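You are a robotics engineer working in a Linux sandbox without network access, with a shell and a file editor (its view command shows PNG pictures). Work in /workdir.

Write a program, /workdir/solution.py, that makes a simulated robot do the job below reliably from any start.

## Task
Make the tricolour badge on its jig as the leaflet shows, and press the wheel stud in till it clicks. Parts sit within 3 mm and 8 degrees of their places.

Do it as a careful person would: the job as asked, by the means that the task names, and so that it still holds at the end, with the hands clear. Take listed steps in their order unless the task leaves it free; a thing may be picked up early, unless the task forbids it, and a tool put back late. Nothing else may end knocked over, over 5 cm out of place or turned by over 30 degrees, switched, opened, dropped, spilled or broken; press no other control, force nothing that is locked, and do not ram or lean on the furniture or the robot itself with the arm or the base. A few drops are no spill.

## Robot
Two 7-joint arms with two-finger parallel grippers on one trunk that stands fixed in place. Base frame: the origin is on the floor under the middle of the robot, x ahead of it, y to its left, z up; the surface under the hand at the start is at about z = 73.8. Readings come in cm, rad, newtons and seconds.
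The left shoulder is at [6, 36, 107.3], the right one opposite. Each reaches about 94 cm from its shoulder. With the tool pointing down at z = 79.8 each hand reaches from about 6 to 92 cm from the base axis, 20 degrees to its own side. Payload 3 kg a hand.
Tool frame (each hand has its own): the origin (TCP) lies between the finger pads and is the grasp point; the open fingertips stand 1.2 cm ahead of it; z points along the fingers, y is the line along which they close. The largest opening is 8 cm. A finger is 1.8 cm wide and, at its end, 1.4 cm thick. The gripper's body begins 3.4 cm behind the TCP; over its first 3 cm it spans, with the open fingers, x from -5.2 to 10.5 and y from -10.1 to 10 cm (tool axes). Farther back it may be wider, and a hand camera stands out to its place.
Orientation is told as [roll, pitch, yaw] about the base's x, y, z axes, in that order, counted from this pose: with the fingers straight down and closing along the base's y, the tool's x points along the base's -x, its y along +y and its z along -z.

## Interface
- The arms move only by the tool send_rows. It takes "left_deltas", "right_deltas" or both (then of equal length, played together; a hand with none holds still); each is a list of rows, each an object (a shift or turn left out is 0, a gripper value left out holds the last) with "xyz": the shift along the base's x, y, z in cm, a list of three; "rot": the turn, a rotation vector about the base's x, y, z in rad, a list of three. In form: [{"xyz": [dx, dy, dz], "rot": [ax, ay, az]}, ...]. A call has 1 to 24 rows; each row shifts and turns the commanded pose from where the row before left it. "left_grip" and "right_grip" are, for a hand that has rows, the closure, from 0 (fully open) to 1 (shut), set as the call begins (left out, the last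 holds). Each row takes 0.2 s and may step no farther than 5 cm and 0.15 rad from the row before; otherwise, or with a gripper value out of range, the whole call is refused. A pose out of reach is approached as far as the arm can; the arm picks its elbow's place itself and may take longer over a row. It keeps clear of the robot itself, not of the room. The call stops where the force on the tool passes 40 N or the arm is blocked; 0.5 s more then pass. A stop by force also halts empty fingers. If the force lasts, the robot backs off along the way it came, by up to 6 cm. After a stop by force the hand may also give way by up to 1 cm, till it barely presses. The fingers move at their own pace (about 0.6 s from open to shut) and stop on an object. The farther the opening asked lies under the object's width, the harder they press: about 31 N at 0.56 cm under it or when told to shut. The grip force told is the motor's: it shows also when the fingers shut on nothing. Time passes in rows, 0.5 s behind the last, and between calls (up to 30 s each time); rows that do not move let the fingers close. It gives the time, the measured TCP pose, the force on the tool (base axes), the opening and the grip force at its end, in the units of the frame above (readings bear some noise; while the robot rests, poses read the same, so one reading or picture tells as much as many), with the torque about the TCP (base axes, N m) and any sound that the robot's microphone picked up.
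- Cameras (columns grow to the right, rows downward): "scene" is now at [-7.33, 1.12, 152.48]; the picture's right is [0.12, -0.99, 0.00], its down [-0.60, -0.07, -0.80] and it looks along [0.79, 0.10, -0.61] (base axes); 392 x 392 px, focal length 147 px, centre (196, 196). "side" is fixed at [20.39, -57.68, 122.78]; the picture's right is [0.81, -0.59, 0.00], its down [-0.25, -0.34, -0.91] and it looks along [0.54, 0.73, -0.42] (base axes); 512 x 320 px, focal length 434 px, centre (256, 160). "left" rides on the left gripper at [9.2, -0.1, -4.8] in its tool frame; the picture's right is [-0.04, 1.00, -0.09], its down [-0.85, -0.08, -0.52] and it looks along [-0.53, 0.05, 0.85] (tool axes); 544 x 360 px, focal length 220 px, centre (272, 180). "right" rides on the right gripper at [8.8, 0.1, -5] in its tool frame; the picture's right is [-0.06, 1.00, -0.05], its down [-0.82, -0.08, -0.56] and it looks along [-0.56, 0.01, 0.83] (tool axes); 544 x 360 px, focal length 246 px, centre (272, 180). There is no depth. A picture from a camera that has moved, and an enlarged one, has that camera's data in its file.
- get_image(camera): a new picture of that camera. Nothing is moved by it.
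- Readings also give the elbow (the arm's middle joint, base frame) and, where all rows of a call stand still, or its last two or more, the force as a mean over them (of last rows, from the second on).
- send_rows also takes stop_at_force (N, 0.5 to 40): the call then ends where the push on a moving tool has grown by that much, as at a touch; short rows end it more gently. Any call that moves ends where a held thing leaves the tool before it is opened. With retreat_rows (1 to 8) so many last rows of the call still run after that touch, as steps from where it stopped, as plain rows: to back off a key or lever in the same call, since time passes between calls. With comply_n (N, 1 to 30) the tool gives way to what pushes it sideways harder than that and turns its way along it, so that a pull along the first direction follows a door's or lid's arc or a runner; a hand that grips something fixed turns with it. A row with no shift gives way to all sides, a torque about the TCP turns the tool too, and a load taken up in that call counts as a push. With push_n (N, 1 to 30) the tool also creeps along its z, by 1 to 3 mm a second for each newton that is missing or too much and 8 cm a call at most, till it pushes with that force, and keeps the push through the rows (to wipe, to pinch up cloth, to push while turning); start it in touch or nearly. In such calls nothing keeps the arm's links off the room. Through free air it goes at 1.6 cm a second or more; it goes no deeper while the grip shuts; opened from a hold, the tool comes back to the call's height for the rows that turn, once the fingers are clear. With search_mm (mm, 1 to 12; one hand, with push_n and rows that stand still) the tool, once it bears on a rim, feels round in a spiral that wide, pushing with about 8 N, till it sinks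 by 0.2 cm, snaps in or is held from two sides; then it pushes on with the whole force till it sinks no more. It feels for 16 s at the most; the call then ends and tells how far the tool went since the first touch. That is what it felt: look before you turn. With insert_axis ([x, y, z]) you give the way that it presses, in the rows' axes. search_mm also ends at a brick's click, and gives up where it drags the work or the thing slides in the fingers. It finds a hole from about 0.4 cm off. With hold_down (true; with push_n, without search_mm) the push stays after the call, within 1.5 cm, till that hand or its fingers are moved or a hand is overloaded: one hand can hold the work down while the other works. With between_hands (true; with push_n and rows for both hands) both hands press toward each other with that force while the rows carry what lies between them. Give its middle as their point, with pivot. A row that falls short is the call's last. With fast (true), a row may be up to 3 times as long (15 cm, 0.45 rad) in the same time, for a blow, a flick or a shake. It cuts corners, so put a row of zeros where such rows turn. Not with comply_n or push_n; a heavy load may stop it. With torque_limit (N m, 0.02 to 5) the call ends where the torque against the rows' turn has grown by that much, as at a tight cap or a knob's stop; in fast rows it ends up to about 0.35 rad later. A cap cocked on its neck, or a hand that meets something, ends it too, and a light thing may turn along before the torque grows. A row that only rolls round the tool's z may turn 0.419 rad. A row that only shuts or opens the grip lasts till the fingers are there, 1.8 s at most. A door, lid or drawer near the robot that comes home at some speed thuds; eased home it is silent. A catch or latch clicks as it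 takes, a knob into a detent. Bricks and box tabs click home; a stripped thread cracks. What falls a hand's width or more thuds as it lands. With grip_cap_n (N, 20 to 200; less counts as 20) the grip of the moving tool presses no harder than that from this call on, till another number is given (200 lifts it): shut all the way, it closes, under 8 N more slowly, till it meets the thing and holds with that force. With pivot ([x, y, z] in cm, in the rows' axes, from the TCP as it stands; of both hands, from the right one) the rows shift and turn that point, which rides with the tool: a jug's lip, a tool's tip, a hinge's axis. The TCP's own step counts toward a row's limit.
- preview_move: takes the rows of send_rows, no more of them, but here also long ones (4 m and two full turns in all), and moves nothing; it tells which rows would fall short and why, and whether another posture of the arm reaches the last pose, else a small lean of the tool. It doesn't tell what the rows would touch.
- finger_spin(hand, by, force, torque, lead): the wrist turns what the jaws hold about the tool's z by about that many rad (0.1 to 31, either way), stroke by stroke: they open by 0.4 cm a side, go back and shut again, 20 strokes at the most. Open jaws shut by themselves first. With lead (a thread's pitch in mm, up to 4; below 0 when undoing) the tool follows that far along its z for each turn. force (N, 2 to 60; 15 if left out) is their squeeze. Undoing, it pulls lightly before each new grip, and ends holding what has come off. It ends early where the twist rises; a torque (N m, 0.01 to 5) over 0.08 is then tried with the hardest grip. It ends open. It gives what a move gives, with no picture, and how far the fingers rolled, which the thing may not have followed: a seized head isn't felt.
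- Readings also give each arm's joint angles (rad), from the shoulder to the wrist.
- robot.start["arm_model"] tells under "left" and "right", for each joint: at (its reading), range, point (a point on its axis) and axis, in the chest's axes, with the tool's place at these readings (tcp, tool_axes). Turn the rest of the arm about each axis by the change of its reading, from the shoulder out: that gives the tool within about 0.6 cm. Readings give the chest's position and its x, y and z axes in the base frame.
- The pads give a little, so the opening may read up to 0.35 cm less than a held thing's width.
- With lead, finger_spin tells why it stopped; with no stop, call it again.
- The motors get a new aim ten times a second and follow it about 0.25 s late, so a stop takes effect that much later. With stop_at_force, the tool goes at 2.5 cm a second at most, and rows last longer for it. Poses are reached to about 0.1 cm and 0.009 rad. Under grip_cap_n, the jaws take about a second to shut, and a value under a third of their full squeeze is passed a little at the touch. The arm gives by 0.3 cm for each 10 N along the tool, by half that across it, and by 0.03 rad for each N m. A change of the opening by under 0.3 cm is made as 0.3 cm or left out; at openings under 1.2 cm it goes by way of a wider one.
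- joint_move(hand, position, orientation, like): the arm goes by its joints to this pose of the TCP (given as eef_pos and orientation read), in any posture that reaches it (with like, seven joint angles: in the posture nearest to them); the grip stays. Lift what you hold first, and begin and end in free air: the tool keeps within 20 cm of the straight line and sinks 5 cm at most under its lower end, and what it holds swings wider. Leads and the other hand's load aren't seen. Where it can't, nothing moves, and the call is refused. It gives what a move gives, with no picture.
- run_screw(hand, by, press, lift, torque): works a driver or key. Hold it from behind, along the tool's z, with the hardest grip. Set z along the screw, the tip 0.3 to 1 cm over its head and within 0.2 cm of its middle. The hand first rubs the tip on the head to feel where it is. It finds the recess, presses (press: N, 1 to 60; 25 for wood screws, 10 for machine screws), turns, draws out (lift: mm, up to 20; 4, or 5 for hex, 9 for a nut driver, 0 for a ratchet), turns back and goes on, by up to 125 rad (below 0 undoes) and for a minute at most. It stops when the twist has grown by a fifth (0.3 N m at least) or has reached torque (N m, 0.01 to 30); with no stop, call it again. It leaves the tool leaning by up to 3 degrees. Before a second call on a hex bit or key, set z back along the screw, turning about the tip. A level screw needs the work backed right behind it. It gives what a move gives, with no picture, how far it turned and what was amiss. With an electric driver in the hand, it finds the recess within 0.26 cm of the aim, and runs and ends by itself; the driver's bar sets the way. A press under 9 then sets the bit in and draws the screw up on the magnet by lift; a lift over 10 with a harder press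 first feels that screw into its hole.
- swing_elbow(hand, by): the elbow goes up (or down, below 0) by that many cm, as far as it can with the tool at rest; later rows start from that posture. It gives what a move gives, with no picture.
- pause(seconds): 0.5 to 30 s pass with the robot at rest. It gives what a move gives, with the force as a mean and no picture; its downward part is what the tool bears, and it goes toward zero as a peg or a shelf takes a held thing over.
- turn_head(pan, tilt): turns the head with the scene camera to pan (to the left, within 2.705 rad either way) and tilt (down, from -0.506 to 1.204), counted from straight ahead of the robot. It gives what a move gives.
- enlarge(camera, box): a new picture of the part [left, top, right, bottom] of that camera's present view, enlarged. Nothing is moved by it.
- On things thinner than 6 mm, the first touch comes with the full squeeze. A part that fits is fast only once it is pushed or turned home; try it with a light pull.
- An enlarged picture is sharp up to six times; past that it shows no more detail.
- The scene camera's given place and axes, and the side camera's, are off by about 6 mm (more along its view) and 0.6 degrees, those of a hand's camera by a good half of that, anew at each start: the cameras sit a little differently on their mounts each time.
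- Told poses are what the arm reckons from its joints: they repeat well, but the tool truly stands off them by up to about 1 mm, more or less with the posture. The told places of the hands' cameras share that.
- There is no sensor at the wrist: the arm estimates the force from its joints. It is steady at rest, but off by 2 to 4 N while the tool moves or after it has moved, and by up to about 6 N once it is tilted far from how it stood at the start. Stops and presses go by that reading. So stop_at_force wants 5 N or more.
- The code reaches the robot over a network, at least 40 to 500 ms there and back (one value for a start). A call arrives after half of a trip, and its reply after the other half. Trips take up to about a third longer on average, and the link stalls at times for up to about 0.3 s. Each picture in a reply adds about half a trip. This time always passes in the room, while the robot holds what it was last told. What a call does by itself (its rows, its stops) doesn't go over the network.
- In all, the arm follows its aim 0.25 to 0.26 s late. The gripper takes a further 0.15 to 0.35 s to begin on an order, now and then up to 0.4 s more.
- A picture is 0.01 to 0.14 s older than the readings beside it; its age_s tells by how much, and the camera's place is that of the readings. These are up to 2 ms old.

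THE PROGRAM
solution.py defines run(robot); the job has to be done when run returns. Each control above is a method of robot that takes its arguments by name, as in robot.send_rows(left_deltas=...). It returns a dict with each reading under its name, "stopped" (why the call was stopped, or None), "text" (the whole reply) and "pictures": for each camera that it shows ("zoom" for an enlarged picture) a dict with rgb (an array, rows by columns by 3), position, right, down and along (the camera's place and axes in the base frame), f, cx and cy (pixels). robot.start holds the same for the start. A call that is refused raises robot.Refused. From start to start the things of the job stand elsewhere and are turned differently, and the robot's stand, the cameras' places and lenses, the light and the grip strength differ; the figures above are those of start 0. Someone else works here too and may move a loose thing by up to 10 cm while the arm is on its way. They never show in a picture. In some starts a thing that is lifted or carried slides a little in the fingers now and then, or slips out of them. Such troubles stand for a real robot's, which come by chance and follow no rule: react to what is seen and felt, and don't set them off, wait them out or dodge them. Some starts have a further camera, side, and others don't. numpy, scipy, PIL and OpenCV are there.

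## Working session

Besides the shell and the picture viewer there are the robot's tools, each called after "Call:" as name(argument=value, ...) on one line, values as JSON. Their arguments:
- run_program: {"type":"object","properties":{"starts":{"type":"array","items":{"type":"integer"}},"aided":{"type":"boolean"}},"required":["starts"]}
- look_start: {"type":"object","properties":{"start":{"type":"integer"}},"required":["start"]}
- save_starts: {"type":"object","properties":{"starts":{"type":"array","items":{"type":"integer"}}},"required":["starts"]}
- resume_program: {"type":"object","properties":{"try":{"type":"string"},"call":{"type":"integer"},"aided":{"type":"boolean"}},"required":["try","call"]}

Start 0 reads:
time: 0.0
left_eef_pos: [46.6, 23.56, 105.89]
left_orientation: [0.0, 0.0, -0.002]
left_ft_force: [0.0, 0.0, 0.0]
left_ft_torque: [0.0, 0.0, 0.0]
left_finger_gap: 8.0
left_grasp_force: 0.0
left_joint angles: [0.136, -0.363, 0.152, 2.484, 0.063, 1.019, 0.244]
left_elbow: [2.3, 35.2, 139.72]
right_eef_pos: [66.9, -20.58, 100.88]
right_orientation: [0.0, 0.0, -0.002]
right_ft_force: [0.0, 0.0, 0.0]
right_ft_torque: [0.0, 0.0, 0.0]
right_finger_gap: 8.0
right_grasp_force: 0.1
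right_joint angles: [0.175, 0.298, 0.08, 1.836, -0.028, 1.009, 0.267]
right_elbow: [22.68, -32.4, 135.11]
chest position: [0.01, 0.0, 107.32]
chest axes: [[1.0, -0.0004, 0.0], [0.0004, 1.0, 0.0], [0.0, 0.0, 1.0]]
head pan, tilt: [0.122, 0.651]
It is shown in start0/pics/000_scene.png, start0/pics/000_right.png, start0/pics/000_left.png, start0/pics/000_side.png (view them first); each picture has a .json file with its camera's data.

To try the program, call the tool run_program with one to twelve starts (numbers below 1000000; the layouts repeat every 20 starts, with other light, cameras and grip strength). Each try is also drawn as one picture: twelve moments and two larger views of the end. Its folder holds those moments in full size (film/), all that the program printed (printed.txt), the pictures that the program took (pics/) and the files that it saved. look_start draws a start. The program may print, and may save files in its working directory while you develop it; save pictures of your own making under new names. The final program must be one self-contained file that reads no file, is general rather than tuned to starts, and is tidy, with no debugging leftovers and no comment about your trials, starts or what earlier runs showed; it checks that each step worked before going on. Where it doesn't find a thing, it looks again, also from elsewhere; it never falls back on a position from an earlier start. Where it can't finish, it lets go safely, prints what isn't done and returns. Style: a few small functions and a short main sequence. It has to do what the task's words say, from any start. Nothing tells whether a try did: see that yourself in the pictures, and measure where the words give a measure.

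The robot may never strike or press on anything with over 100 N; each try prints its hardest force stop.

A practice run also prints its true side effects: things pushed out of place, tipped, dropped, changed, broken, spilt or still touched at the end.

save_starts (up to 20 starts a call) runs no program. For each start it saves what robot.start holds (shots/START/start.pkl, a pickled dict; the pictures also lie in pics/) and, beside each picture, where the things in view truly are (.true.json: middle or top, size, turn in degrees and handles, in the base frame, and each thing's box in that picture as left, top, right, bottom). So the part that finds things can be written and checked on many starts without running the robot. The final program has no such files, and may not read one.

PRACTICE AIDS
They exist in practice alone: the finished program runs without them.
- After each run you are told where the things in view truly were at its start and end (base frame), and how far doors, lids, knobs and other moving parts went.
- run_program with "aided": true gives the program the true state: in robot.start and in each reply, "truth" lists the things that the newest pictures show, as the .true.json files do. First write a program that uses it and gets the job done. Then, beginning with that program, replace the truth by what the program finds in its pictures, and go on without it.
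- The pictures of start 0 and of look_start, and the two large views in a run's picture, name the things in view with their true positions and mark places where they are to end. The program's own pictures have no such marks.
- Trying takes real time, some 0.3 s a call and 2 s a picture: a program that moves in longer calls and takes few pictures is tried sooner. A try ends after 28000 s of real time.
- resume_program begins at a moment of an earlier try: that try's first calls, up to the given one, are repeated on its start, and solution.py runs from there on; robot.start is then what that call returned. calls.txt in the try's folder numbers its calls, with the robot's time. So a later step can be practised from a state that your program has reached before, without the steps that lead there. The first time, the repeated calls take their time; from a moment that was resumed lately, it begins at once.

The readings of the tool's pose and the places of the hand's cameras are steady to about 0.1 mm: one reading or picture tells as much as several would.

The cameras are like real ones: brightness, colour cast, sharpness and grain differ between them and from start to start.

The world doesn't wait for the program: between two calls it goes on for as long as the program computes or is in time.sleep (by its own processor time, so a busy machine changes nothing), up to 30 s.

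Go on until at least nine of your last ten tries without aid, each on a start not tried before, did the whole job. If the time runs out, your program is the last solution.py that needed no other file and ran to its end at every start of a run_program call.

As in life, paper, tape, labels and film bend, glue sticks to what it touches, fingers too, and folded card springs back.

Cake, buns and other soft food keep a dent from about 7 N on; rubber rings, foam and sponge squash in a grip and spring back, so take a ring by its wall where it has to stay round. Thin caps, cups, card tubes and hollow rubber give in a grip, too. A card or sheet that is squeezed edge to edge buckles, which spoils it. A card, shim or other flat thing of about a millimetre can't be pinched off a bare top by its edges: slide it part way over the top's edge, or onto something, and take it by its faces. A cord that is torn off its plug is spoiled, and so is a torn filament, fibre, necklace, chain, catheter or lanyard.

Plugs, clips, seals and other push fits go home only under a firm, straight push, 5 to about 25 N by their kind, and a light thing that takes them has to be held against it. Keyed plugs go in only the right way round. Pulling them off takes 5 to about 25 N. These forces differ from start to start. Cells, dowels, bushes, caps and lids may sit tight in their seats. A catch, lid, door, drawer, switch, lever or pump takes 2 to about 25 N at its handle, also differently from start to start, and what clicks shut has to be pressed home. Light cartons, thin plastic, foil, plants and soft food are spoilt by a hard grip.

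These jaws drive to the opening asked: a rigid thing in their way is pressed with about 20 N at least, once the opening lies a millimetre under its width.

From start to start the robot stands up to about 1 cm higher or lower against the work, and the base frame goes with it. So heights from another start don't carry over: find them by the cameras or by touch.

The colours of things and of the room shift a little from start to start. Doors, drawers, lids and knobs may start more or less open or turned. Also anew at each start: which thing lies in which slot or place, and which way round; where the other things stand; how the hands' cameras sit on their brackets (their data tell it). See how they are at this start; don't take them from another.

```bash
cd /workdir; ls -laR . | head -50; cat start0/pics/*.json; nproc; python3 -V
```

```text
.:
total 16
drwxr-xr-x  4 agent agent 4096 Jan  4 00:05 .
drwxr-xr-x 22 root  root  4096 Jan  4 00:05 ..
drwxr-xr-x  2 agent agent 4096 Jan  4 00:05 pics
drwxr-xr-x  3 agent agent 4096 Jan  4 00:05 start0

./pics:
total 8
drwxr-xr-x 2 agent agent 4096 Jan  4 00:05 .
drwxr-xr-x 4 agent agent 4096 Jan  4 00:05 ..

./start0:
total 12
drwxr-xr-x 3 agent agent 4096 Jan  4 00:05 .
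drwxr-xr-x 4 agent agent 4096 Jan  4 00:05 ..
drwxr-xr-x 2 agent agent 4096 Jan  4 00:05 pics

./start0/pics:
total 1100
drwxr-xr-x 2 agent agent   4096 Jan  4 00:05 .
drwxr-xr-x 3 agent agent   4096 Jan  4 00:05 ..
-rw-r--r-- 1 agent agent    196 Jan  1  1970 000_left.json
-rw-r--r-- 1 agent agent 279855 Jan  1  1970 000_left.png
-rw-r--r-- 1 agent agent    195 Jan  1  1970 000_right.json
-rw-r--r-- 1 agent agent 320446 Jan  1  1970 000_right.png
-rw-r--r-- 1 agent agent    194 Jan  1  1970 000_scene.json
-rw-r--r-- 1 agent agent 235901 Jan  1  1970 000_scene.png
-rw-r--r-- 1 agent agent    194 Jan  1  1970 000_side.json
-rw-r--r-- 1 agent agent 255573 Jan  1  1970 000_side.png
{"position": [37.45, 23.46, 110.65], "right": [0.0416, 0.9953, 0.0872], "down": [0.8495, -0.0812, 0.5212], "along": [0.5259, 0.0524, -0.8489], "f": 219.8, "cx": 272.0, "cy": 180.0, "age_s": 0.114}{"position": [58.05, -20.48, 105.88], "right": [0.0634, 0.9966, 0.0524], "down": [0.8226, -0.082, 0.5627], "along": [0.5651, 0.0075, -0.825], "f": 246.3, "cx": 272.0, "cy": 180.0, "age_s": 0.114}{"position": [-7.33, 1.12, 152.48], "right": [0.1219, -0.9925, 0.0], "down": [-0.6013, -0.0739, -0.7956], "along": [0.7897, 0.097, -0.6058], "f": 147.2, "cx": 196.0, "cy": 196.0, "age_s": 0.121}{"position": [20.39, -57.68, 122.78], "right": [0.8072, -0.5902, 0.0], "down": [-0.2479, -0.339, -0.9075], "along": [0.5357, 0.7326, -0.42], "f": 433.9, "cx": 256.0, "cy": 160.0, "age_s": 0.124}2
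Python 3.13.15
```

View /workdir/start0/pics/000_scene.png

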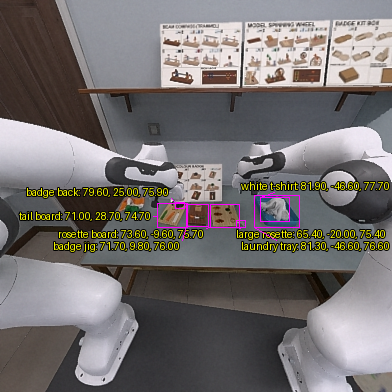

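View /workdir/start0/pics/000_right.png

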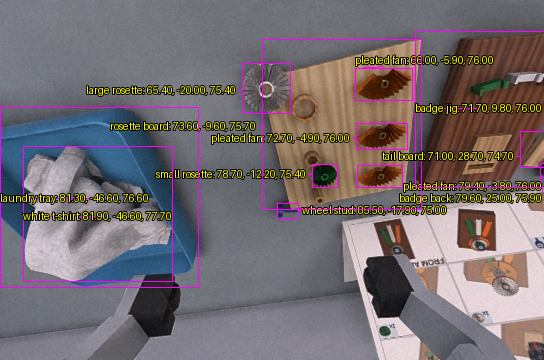

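View /workdir/start0/pics/000_left.png

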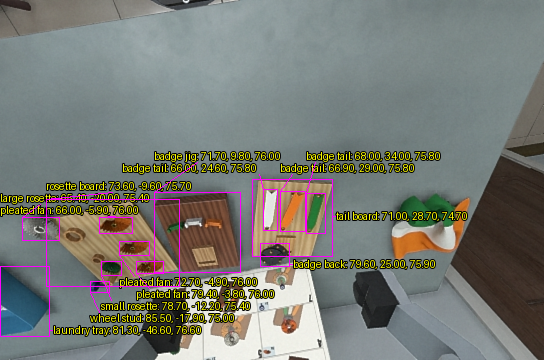

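View /workdir/start0/pics/000_side.png

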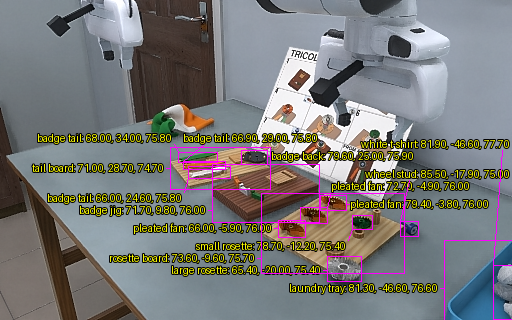

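Call:
save_starts(starts=[0,1,2,3,4,5,6,7,8,9,10,11,12,13,14,15,16,17,18,19])

```text
shots/0: start.pkl, pics/000_scene.true.json, pics/000_right.true.json, pics/000_left.true.json, pics/000_side.true.json
shots/1: start.pkl, pics/000_scene.true.json, pics/000_right.true.json, pics/000_left.true.json, pics/000_side.true.json
shots/2: start.pkl, pics/000_scene.true.json, pics/000_right.true.json, pics/000_left.true.json, pics/000_side.true.json
shots/3: start.pkl, pics/000_scene.true.json, pics/000_right.true.json, pics/000_left.true.json, pics/000_side.true.json
shots/4: start.pkl, pics/000_scene.true.json, pics/000_right.true.json, pics/000_left.true.json, pics/000_side.true.json
shots/5: start.pkl, pics/000_scene.true.json, pics/000_right.true.json, pics/000_left.true.json, pics/000_side.true.json
shots/6: start.pkl, pics/000_scene.true.json, pics/000_right.true.json, pics/000_left.true.json, pics/000_side.true.json
shots/7: start.pkl, pics/000_scene.true.json, pics/000_right.true.json, pics/000_left.true.json, pics/000_side.true.json
shots/8: start.pkl, pics/000_scene.true.json, pics/000_right.true.json, pics/000_left.true.json, pics/000_side.true.json
shots/9: start.pkl, pics/000_scene.true.json, pics/000_right.true.json, pics/000_left.true.json, pics/000_side.true.json
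shots/10: start.pkl, pics/000_scene.true.json, pics/000_right.true.json, pics/000_left.true.json, pics/000_side.true.json
shots/11: start.pkl, pics/000_scene.true.json, pics/000_right.true.json, pics/000_left.true.json, pics/000_side.true.json
shots/12: start.pkl, pics/000_scene.true.json, pics/000_right.true.json, pics/000_left.true.json, pics/000_side.true.json
shots/13: start.pkl, pics/000_scene.true.json, pics/000_right.true.json, pics/000_left.true.json, pics/000_side.true.json
shots/14: start.pkl, pics/000_scene.true.json, pics/000_right.true.json, pics/000_left.true.json, pics/000_side.true.json
shots/15: start.pkl, pics/000_scene.true.json, pics/000_right.true.json, pics/000_left.true.json, pics/000_side.true.json
shots/16: start.pkl, pics/000_scene.true.json, pics/000_right.true.json, pics/000_left.true.json, pics/000_side.true.json
shots/17: start.pkl, pics/000_scene.true.json, pics/000_right.true.json, pics/000_left.true.json, pics/000_side.true.json
shots/18: start.pkl, pics/000_scene.true.json, pics/000_right.true.json, pics/000_left.true.json, pics/000_side.true.json
shots/19: start.pkl, pics/000_scene.true.json, pics/000_right.true.json, pics/000_left.true.json, pics/000_side.true.json
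```

```bash
cd /workdir; ls shots/0 shots/0/pics; for f in shots/0/pics/*.true.json; do echo $f; cat $f; echo; done; python3 -c "
import pickle
d=pickle.load(open('shots/0/start.pkl','rb'))
for k,v in d.items():
    if k!='pictures': print(k,v)
"; pip list 2>/dev/null
```

```text
shots/0:
pics
start.pkl

shots/0/pics:
000_left.json
000_left.png
000_left.true.json
000_right.json
000_right.png
000_right.true.json
000_scene.json
000_scene.png
000_scene.true.json
000_side.json
000_side.png
000_side.true.json
shots/0/pics/000_left.true.json
{"time_s": 0.0, "things": [{"name": "badge back", "centre": [79.6, 25.0, 75.9], "size": [5.4, 6.7, 1.9], "yaw": -149.0, "tilt": 4, "foot_top_z": [74.6, 77.1], "box": [260, 243, 289, 266]}, {"name": "badge tail", "centre": [66.9, 29.0, 75.8], "size": [2.0, 10.5, 0.3], "yaw": -111.0, "tilt": 0, "foot_top_z": [75.6, 75.9], "box": [280, 191, 305, 231]}, {"name": "badge tail", "centre": [66.0, 24.6, 75.8], "size": [2.0, 10.5, 0.3], "yaw": -99.0, "tilt": 0, "foot_top_z": [75.6, 75.9], "box": [263, 189, 277, 230]}, {"name": "badge tail", "centre": [68.0, 34.0, 75.8], "size": [2.0, 10.5, 0.3], "yaw": -100.0, "tilt": 0, "foot_top_z": [75.6, 75.9], "box": [306, 193, 325, 233]}, {"name": "pleated fan", "centre": [66.0, -5.9, 76.0], "size": [6.8, 3.2, 0.7], "yaw": -81.0, "tilt": 0, "foot_top_z": [75.6, 76.3], "box": [99, 217, 132, 233]}, {"name": "pleated fan", "centre": [72.7, -4.9, 76.0], "size": [6.8, 3.2, 0.7], "yaw": -81.0, "tilt": 0, "foot_top_z": [75.6, 76.3], "box": [119, 241, 149, 255]}, {"name": "pleated fan", "centre": [79.4, -3.8, 76.0], "size": [6.8, 3.2, 0.7], "yaw": -81.0, "tilt": 0, "foot_top_z": [75.6, 76.3], "box": [136, 261, 163, 273]}, {"name": "large rosette", "centre": [65.4, -20.0, 75.4], "size": [5.6, 5.6, 1.2], "yaw": 54.0,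 "tilt": 0, "foot_top_z": [74.7, 76.0], "box": [22, 217, 59, 240]}, {"name": "small rosette", "centre": [78.7, -12.2, 75.4], "size": [3.8, 3.8, 1.2], "yaw": -122.0, "tilt": 0, "foot_top_z": [74.7, 76.0], "box": [101, 261, 121, 275]}, {"name": "wheel stud", "centre": [85.5, -17.9, 75.0], "size": [2.4, 2.4, 3.4], "yaw": -17.0, "tilt": 90, "foot_top_z": [73.8, 76.2], "box": [90, 281, 109, 292]}, {"name": "rosette board", "centre": [73.6, -9.6, 75.7], "size": [19.0, 21.5, 3.7], "yaw": -81.0, "tilt": 0, "foot_top_z": [73.8, 77.5], "box": [46, 199, 179, 286]}, {"name": "white t-shirt", "centre": [81.9, -46.6, 77.7], "corners": [[71.1, -47.2, 74.7], [78.7, -56.6, 75.3], [91.1, -42.6, 74.9], [83.8, -36.8, 78.1]], "top_z": 86.6, "own_corners": [[81.3, -40.4, 74.4], [82.3, -46.7, 74.4], [72.8, -51.4, 74.3], [89.2, -41.1, 74.3]], "lies_open": 0.19, "neck": [82.3, -55.7, 74.6]}, {"name": "laundry tray", "centre": [81.3, -46.6, 76.6], "size": [22.0, 28.0, 5.5], "yaw": -85.0, "tilt": 0, "foot_top_z": [73.8, 79.3], "box": [0, 266, 49, 336]}, {"name": "badge jig", "centre": [71.7, 9.8, 76.0], "size": [13.6, 20.0, 4.3], "yaw": -90.0, "tilt": 0, "foot_top_z": [73.8, 78.1], "box": [154, 192, 240, 272]}, {"name": "tail board", "centre": [71.0, 28.7, 74.7], "size": [15.0, 21.5, 1.8], "yaw": -99.0, "tilt": 0, "foot_top_z": [73.8, 75.6], "box": [252, 179, 332, 256]}]}
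shots/0/pics/000_right.true.json
{"time_s": 0.0, "things": [{"name": "badge back", "centre": [79.6, 25.0, 75.9], "size": [5.4, 6.7, 1.9], "yaw": -149.0, "tilt": 4, "foot_top_z": [74.6, 77.1], "box": [540, 163, 544, 176]}, {"name": "badge tail", "centre": [66.9, 29.0, 75.8], "size": [2.0, 10.5, 0.3], "yaw": -111.0, "tilt": 0, "foot_top_z": [75.6, 75.9]}, {"name": "badge tail", "centre": [66.0, 24.6, 75.8], "size": [2.0, 10.5, 0.3], "yaw": -99.0, "tilt": 0, "foot_top_z": [75.6, 75.9]}, {"name": "badge tail", "centre": [68.0, 34.0, 75.8], "size": [2.0, 10.5, 0.3], "yaw": -100.0, "tilt": 0, "foot_top_z": [75.6, 75.9]}, {"name": "pleated fan", "centre": [66.0, -5.9, 76.0], "size": [6.8, 3.2, 0.7], "yaw": -81.0, "tilt": 0, "foot_top_z": [75.6, 76.3], "box": [355, 68, 412, 100]}, {"name": "pleated fan", "centre": [72.7, -4.9, 76.0], "size": [6.8, 3.2, 0.7], "yaw": -81.0, "tilt": 0, "foot_top_z": [75.6, 76.3], "box": [356, 123, 407, 149]}, {"name": "pleated fan", "centre": [79.4, -3.8, 76.0], "size": [6.8, 3.2, 0.7], "yaw": -81.0, "tilt": 0, "foot_top_z": [75.6, 76.3], "box": [357, 165, 402, 187]}, {"name": "large rosette", "centre": [65.4, -20.0, 75.4], "size": [5.6, 5.6, 1.2], "yaw": 54.0, "tilt": 0, "foot_top_z": [74.7, 76.0], "box": [242, 63, 290, 113]}, {"name": "small rosette", "centre": [78.7, -12.2, 75.4], "size": [3.8, 3.8, 1.2], "yaw": -122.0, "tilt": 0, "foot_top_z": [74.7, 76.0], "box": [312, 164, 337, 187]}, {"name": "wheel stud", "centre": [85.5, -17.9, 75.0], "size": [2.4, 2.4, 3.4], "yaw": -17.0, "tilt": 90, "foot_top_z": [73.8, 76.2], "box": [277, 203, 298, 218]}, {"name": "rosette board", "centre": [73.6, -9.6, 75.7], "size": [19.0, 21.5, 3.7], "yaw": -81.0, "tilt": 0, "foot_top_z": [73.8, 77.5], "box": [262, 39, 421, 209]}, {"name": "white t-shirt", "centre":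 [81.9, -46.6, 77.7], "corners": [[71.1, -47.2, 74.7], [78.7, -56.6, 75.3], [91.1, -42.6, 74.9], [83.8, -36.8, 78.1]], "top_z": 86.6, "own_corners": [[81.3, -40.4, 74.4], [82.3, -46.7, 74.4], [72.8, -51.4, 74.3], [89.2, -41.1, 74.3]], "lies_open": 0.19, "neck": [82.3, -55.7, 74.6], "box": [23, 146, 172, 281]}, {"name": "laundry tray", "centre": [81.3, -46.6, 76.6], "size": [22.0, 28.0, 5.5], "yaw": -85.0, "tilt": 0, "foot_top_z": [73.8, 79.3], "box": [0, 107, 198, 287]}, {"name": "badge jig", "centre": [71.7, 9.8, 76.0], "size": [13.6, 20.0, 4.3], "yaw": -90.0, "tilt": 0, "foot_top_z": [73.8, 78.1], "box": [415, 31, 544, 187]}, {"name": "tail board", "centre": [71.0, 28.7, 74.7], "size": [15.0, 21.5, 1.8], "yaw": -99.0, "tilt": 0, "foot_top_z": [73.8, 75.6], "box": [520, 131, 544, 167]}]}
shots/0/pics/000_scene.true.json
{"time_s": 0.0, "things": [{"name": "badge back", "centre": [79.6, 25.0, 75.9], "size": [5.4, 6.7, 1.9], "yaw": -149.0, "tilt": 4, "foot_top_z": [74.6, 77.1], "box": [175, 202, 184, 208]}, {"name": "badge tail", "centre": [66.9, 29.0, 75.8], "size": [2.0, 10.5, 0.3], "yaw": -111.0, "tilt": 0, "foot_top_z": [75.6, 75.9]}, {"name": "badge tail", "centre": [66.0, 24.6, 75.8], "size": [2.0, 10.5, 0.3], "yaw": -99.0, "tilt": 0, "foot_top_z": [75.6, 75.9]}, {"name": "badge tail", "centre": [68.0, 34.0, 75.8], "size": [2.0, 10.5, 0.3], "yaw": -100.0, "tilt": 0, "foot_top_z": [75.6, 75.9]}, {"name": "pleated fan", "centre": [66.0, -5.9, 76.0], "size": [6.8, 3.2, 0.7], "yaw": -81.0, "tilt": 0, "foot_top_z": [75.6, 76.3]}, {"name": "pleated fan", "centre": [72.7, -4.9, 76.0], "size": [6.8, 3.2, 0.7], "yaw": -81.0, "tilt": 0, "foot_top_z": [75.6, 76.3]}, {"name": "pleated fan", "centre": [79.4, -3.8, 76.0], "size": [6.8, 3.2, 0.7], "yaw": -81.0, "tilt": 0, "foot_top_z":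 [75.6, 76.3]}, {"name": "large rosette", "centre": [65.4, -20.0, 75.4], "size": [5.6, 5.6, 1.2], "yaw": 54.0, "tilt": 0, "foot_top_z": [74.7, 76.0], "box": [236, 220, 245, 227]}, {"name": "small rosette", "centre": [78.7, -12.2, 75.4], "size": [3.8, 3.8, 1.2], "yaw": -122.0, "tilt": 0, "foot_top_z": [74.7, 76.0]}, {"name": "wheel stud", "centre": [85.5, -17.9, 75.0], "size": [2.4, 2.4, 3.4], "yaw": -17.0, "tilt": 90, "foot_top_z": [73.8, 76.2]}, {"name": "rosette board", "centre": [73.6, -9.6, 75.7], "size": [19.0, 21.5, 3.7], "yaw": -81.0, "tilt": 0, "foot_top_z": [73.8, 77.5], "box": [210, 204, 239, 227]}, {"name": "white t-shirt", "centre": [81.9, -46.6, 77.7], "corners": [[71.1, -47.2, 74.7], [78.7, -56.6, 75.3], [91.1, -42.6, 74.9], [83.8, -36.8, 78.1]], "top_z": 86.6, "own_corners": [[81.3, -40.4, 74.4], [82.3, -46.7, 74.4], [72.8, -51.4, 74.3], [89.2, -41.1, 74.3]], "lies_open": 0.19, "neck": [82.3, -55.7, 74.6], "box": [260, 197, 289, 221]}, {"name": "laundry tray", "centre": [81.3, -46.6, 76.6], "size": [22.0, 28.0, 5.5], "yaw": -85.0, "tilt": 0, "foot_top_z": [73.8, 79.3], "box": [254, 195, 299, 227]}, {"name": "badge jig", "centre": [71.7, 9.8, 76.0], "size": [13.6, 20.0, 4.3], "yaw": -90.0, "tilt": 0, "foot_top_z": [73.8, 78.1], "box": [186, 204, 208, 226]}, {"name": "tail board", "centre": [71.0, 28.7, 74.7], "size": [15.0, 21.5, 1.8], "yaw": -99.0, "tilt": 0, "foot_top_z": [73.8, 75.6], "box": [157, 203, 187, 227]}]}
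shots/0/pics/000_side.true.json
{"time_s": 0.0, "things": [{"name": "badge back", "centre": [79.6, 25.0, 75.9], "size": [5.4, 6.7, 1.9], "yaw": -149.0, "tilt": 4, "foot_top_z": [74.6, 77.1], "box": [241, 150, 267, 164]}, {"name": "badge tail", "centre": [66.9, 29.0, 75.8], "size": [2.0, 10.5, 0.3], "yaw": -111.0, "tilt": 0, "foot_top_z": [75.6, 75.9], "box": [183, 161, 225, 169]}, {"name": "badge tail", "centre": [66.0, 24.6, 75.8], "size": [2.0, 10.5, 0.3], "yaw": -99.0, "tilt": 0, "foot_top_z": [75.6, 75.9], "box": [188, 166, 230, 178]}, {"name": "badge tail", "centre": [68.0, 34.0, 75.8], "size": [2.0, 10.5, 0.3], "yaw": -100.0, "tilt": 0, "foot_top_z": [75.6, 75.9], "box": [178, 152, 217, 162]}, {"name": "pleated fan", "centre": [66.0, -5.9, 76.0], "size": [6.8, 3.2, 0.7], "yaw": -81.0, "tilt": 0, "foot_top_z": [75.6, 76.3], "box": [278, 220, 305, 237]}, {"name": "pleated fan", "centre": [72.7, -4.9, 76.0], "size": [6.8, 3.2, 0.7], "yaw": -81.0, "tilt": 0, "foot_top_z": [75.6, 76.3], "box": [300, 207, 327, 223]}, {"name": "pleated fan", "centre": [79.4, -3.8, 76.0], "size": [6.8, 3.2, 0.7], "yaw": -81.0, "tilt": 0, "foot_top_z": [75.6, 76.3], "box": [320, 195, 346, 210]}, {"name": "large rosette", "centre": [65.4, -20.0, 75.4], "size": [5.6, 5.6, 1.2], "yaw": 54.0, "tilt": 0, "foot_top_z": [74.7, 76.0], "box": [327, 256, 361, 281]}, {"name": "small rosette", "centre": [78.7, -12.2, 75.4], "size": [3.8, 3.8, 1.2], "yaw": -122.0, "tilt": 0, "foot_top_z": [74.7, 76.0], "box": [352, 215, 372, 229]}, {"name": "wheel stud", "centre": [85.5, -17.9, 75.0], "size": [2.4, 2.4, 3.4], "yaw": -17.0, "tilt": 90, "foot_top_z": [73.8, 76.2], "box": [400, 221, 418, 236]}, {"name": "rosette board", "centre": [73.6, -9.6, 75.7], "size": [19.0, 21.5, 3.7], "yaw": -81.0, "tilt": 0, "foot_top_z":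 [73.8, 77.5], "box": [261, 193, 404, 273]}, {"name": "white t-shirt", "centre": [81.9, -46.6, 77.7], "corners": [[71.1, -47.2, 74.7], [78.7, -56.6, 75.3], [91.1, -42.6, 74.9], [83.8, -36.8, 78.1]], "top_z": 86.6, "own_corners": [[81.3, -40.4, 74.4], [82.3, -46.7, 74.4], [72.8, -51.4, 74.3], [89.2, -41.1, 74.3]], "lies_open": 0.19, "neck": [82.3, -55.7, 74.6], "box": [493, 265, 512, 319]}, {"name": "laundry tray", "centre": [81.3, -46.6, 76.6], "size": [22.0, 28.0, 5.5], "yaw": -85.0, "tilt": 0, "foot_top_z": [73.8, 79.3], "box": [444, 240, 512, 320]}, {"name": "badge jig", "centre": [71.7, 9.8, 76.0], "size": [13.6, 20.0, 4.3], "yaw": -90.0, "tilt": 0, "foot_top_z": [73.8, 78.1], "box": [212, 164, 319, 222]}, {"name": "tail board", "centre": [71.0, 28.7, 74.7], "size": [15.0, 21.5, 1.8], "yaw": -99.0, "tilt": 0, "foot_top_z": [73.8, 75.6], "box": [170, 147, 270, 189]}]}
stopped None
text time: 0.0
left_eef_pos: [46.6, 23.56, 105.89]
left_orientation: [0.0, 0.0, -0.002]
left_ft_force: [0.0, 0.0, 0.0]
left_ft_torque: [0.0, 0.0, 0.0]
left_finger_gap: 8.0
left_grasp_force: 0.0
left_joint angles: [0.136, -0.363, 0.152, 2.484, 0.063, 1.019, 0.244]
left_elbow: [2.3, 35.2, 139.72]
right_eef_pos: [66.9, -20.58, 100.88]
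right_orientation: [0.0, 0.0, -0.002]
right_ft_force: [0.0, 0.0, 0.0]
right_ft_torque: [0.0, 0.0, 0.0]
right_finger_gap: 8.0
right_grasp_force: 0.1
right_joint angles: [0.175, 0.298, 0.08, 1.836, -0.028, 1.009, 0.267]
right_elbow: [22.68, -32.4, 135.11]
chest position: [0.01, 0.0, 107.32]
chest axes: [[1.0, -0.0004, 0.0], [0.0004, 1.0, 0.0], [0.0, 0.0, 1.0]]
head pan, tilt: [0.122, 0.651]
time 0.0
left_eef_pos [46.6, 23.56, 105.89]
left_orientation [0.0, 0.0, -0.002]
left_ft_force [0.0, 0.0, 0.0]
left_ft_torque [0.0, 0.0, 0.0]
left_finger_gap 8.0
left_grasp_force 0.0
left_joint angles [0.136, -0.363, 0.152, 2.484, 0.063, 1.019, 0.244]
left_elbow [2.3, 35.2, 139.72]
right_eef_pos [66.9, -20.58, 100.88]
right_orientation [0.0, 0.0, -0.002]
right_ft_force [0.0, 0.0, 0.0]
right_ft_torque [0.0, 0.0, 0.0]
right_finger_gap 8.0
right_grasp_force 0.1
right_joint angles [0.175, 0.298, 0.08, 1.836, -0.028, 1.009, 0.267]
right_elbow [22.68, -32.4, 135.11]
chest position [0.01, 0.0, 107.32]
chest axes [[1.0, -0.0004, 0.0], [0.0004, 1.0, 0.0], [0.0, 0.0, 1.0]]
head pan, tilt [0.122, 0.651]
arm_model {'left': {'at': [0.13579, -0.3625, 0.15272, 2.48308, 0.06353, 1.0184, 0.24452], 'range': [[-2.86234, 2.86234], [-1.72788, 1.72788], [-2.86234, 2.86234], [0.10472, 3.03687], [-2.86234, 2.86234], [-0.57596, 3.12414], [-3.64774, 2.07694]], 'point': [[6.0, 36.0, 0.0], [6.0, 36.0, 0.0], [-5.1, 37.52, 29.55], [2.28, 35.24, 32.44], [38.05, 25.75, 19.29], [38.05, 25.75, 19.29], [46.58, 23.61, 8.59]], 'axis': [[0.0, 0.0, -1.0], [0.1354, 0.9908, 0.0], [0.3514, -0.048, -0.935], [0.2747, 0.96, 0.0539], [-0.8257, 0.2067, 0.5249], [0.2428, 0.9701, -0.0001], [0.0003, 0.0, 1.0]], 'slides': [False, False, False, False, False, False, False], 'tcp': [46.58, 23.61, -1.41], 'tool_axes': [[-1.0, 0.0007, 0.0003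], [0.0007, 1.0, 0.0], [-0.0003, 0.0, -1.0]]}, 'right': {'at': [0.17488, 0.29758, 0.08011, 1.83661, -0.02793, 1.00828, 0.26704], 'range': [[-2.86234, 2.86234], [-1.72788, 1.72788], [-2.86234, 2.86234], [0.10472, 3.03687], [-2.86234, 2.86234], [-0.57596, 3.12414], [-3.64774, 2.07694]], 'point': [[6.0, -36.0, 0.0], [6.0, -36.0, 0.0], [15.13, -34.39, 30.21], [22.75, -32.37, 27.8], [58.4, -22.88, 14.3], [58.4, -22.88, 14.3], [66.89, -20.57, 3.6]], 'axis': [[0.0, 0.0, 1.0], [-0.174, 0.9847, 0.0], [0.2888, 0.051, 0.956], [-0.2488, 0.9683, 0.0235], [0.8162, 0.2227, -0.5332], [-0.2633, 0.9647, -0.0001], [0.0002, -0.0001, -1.0]], 'slides': [False, False, False, False, False, False, False], 'tcp': [66.89, -20.57, -6.4], 'tool_axes': [[-1.0, 0.0006, -0.0002], [0.0006, 1.0, -0.0001], [0.0002, -0.0001, -1.0]]}}
```

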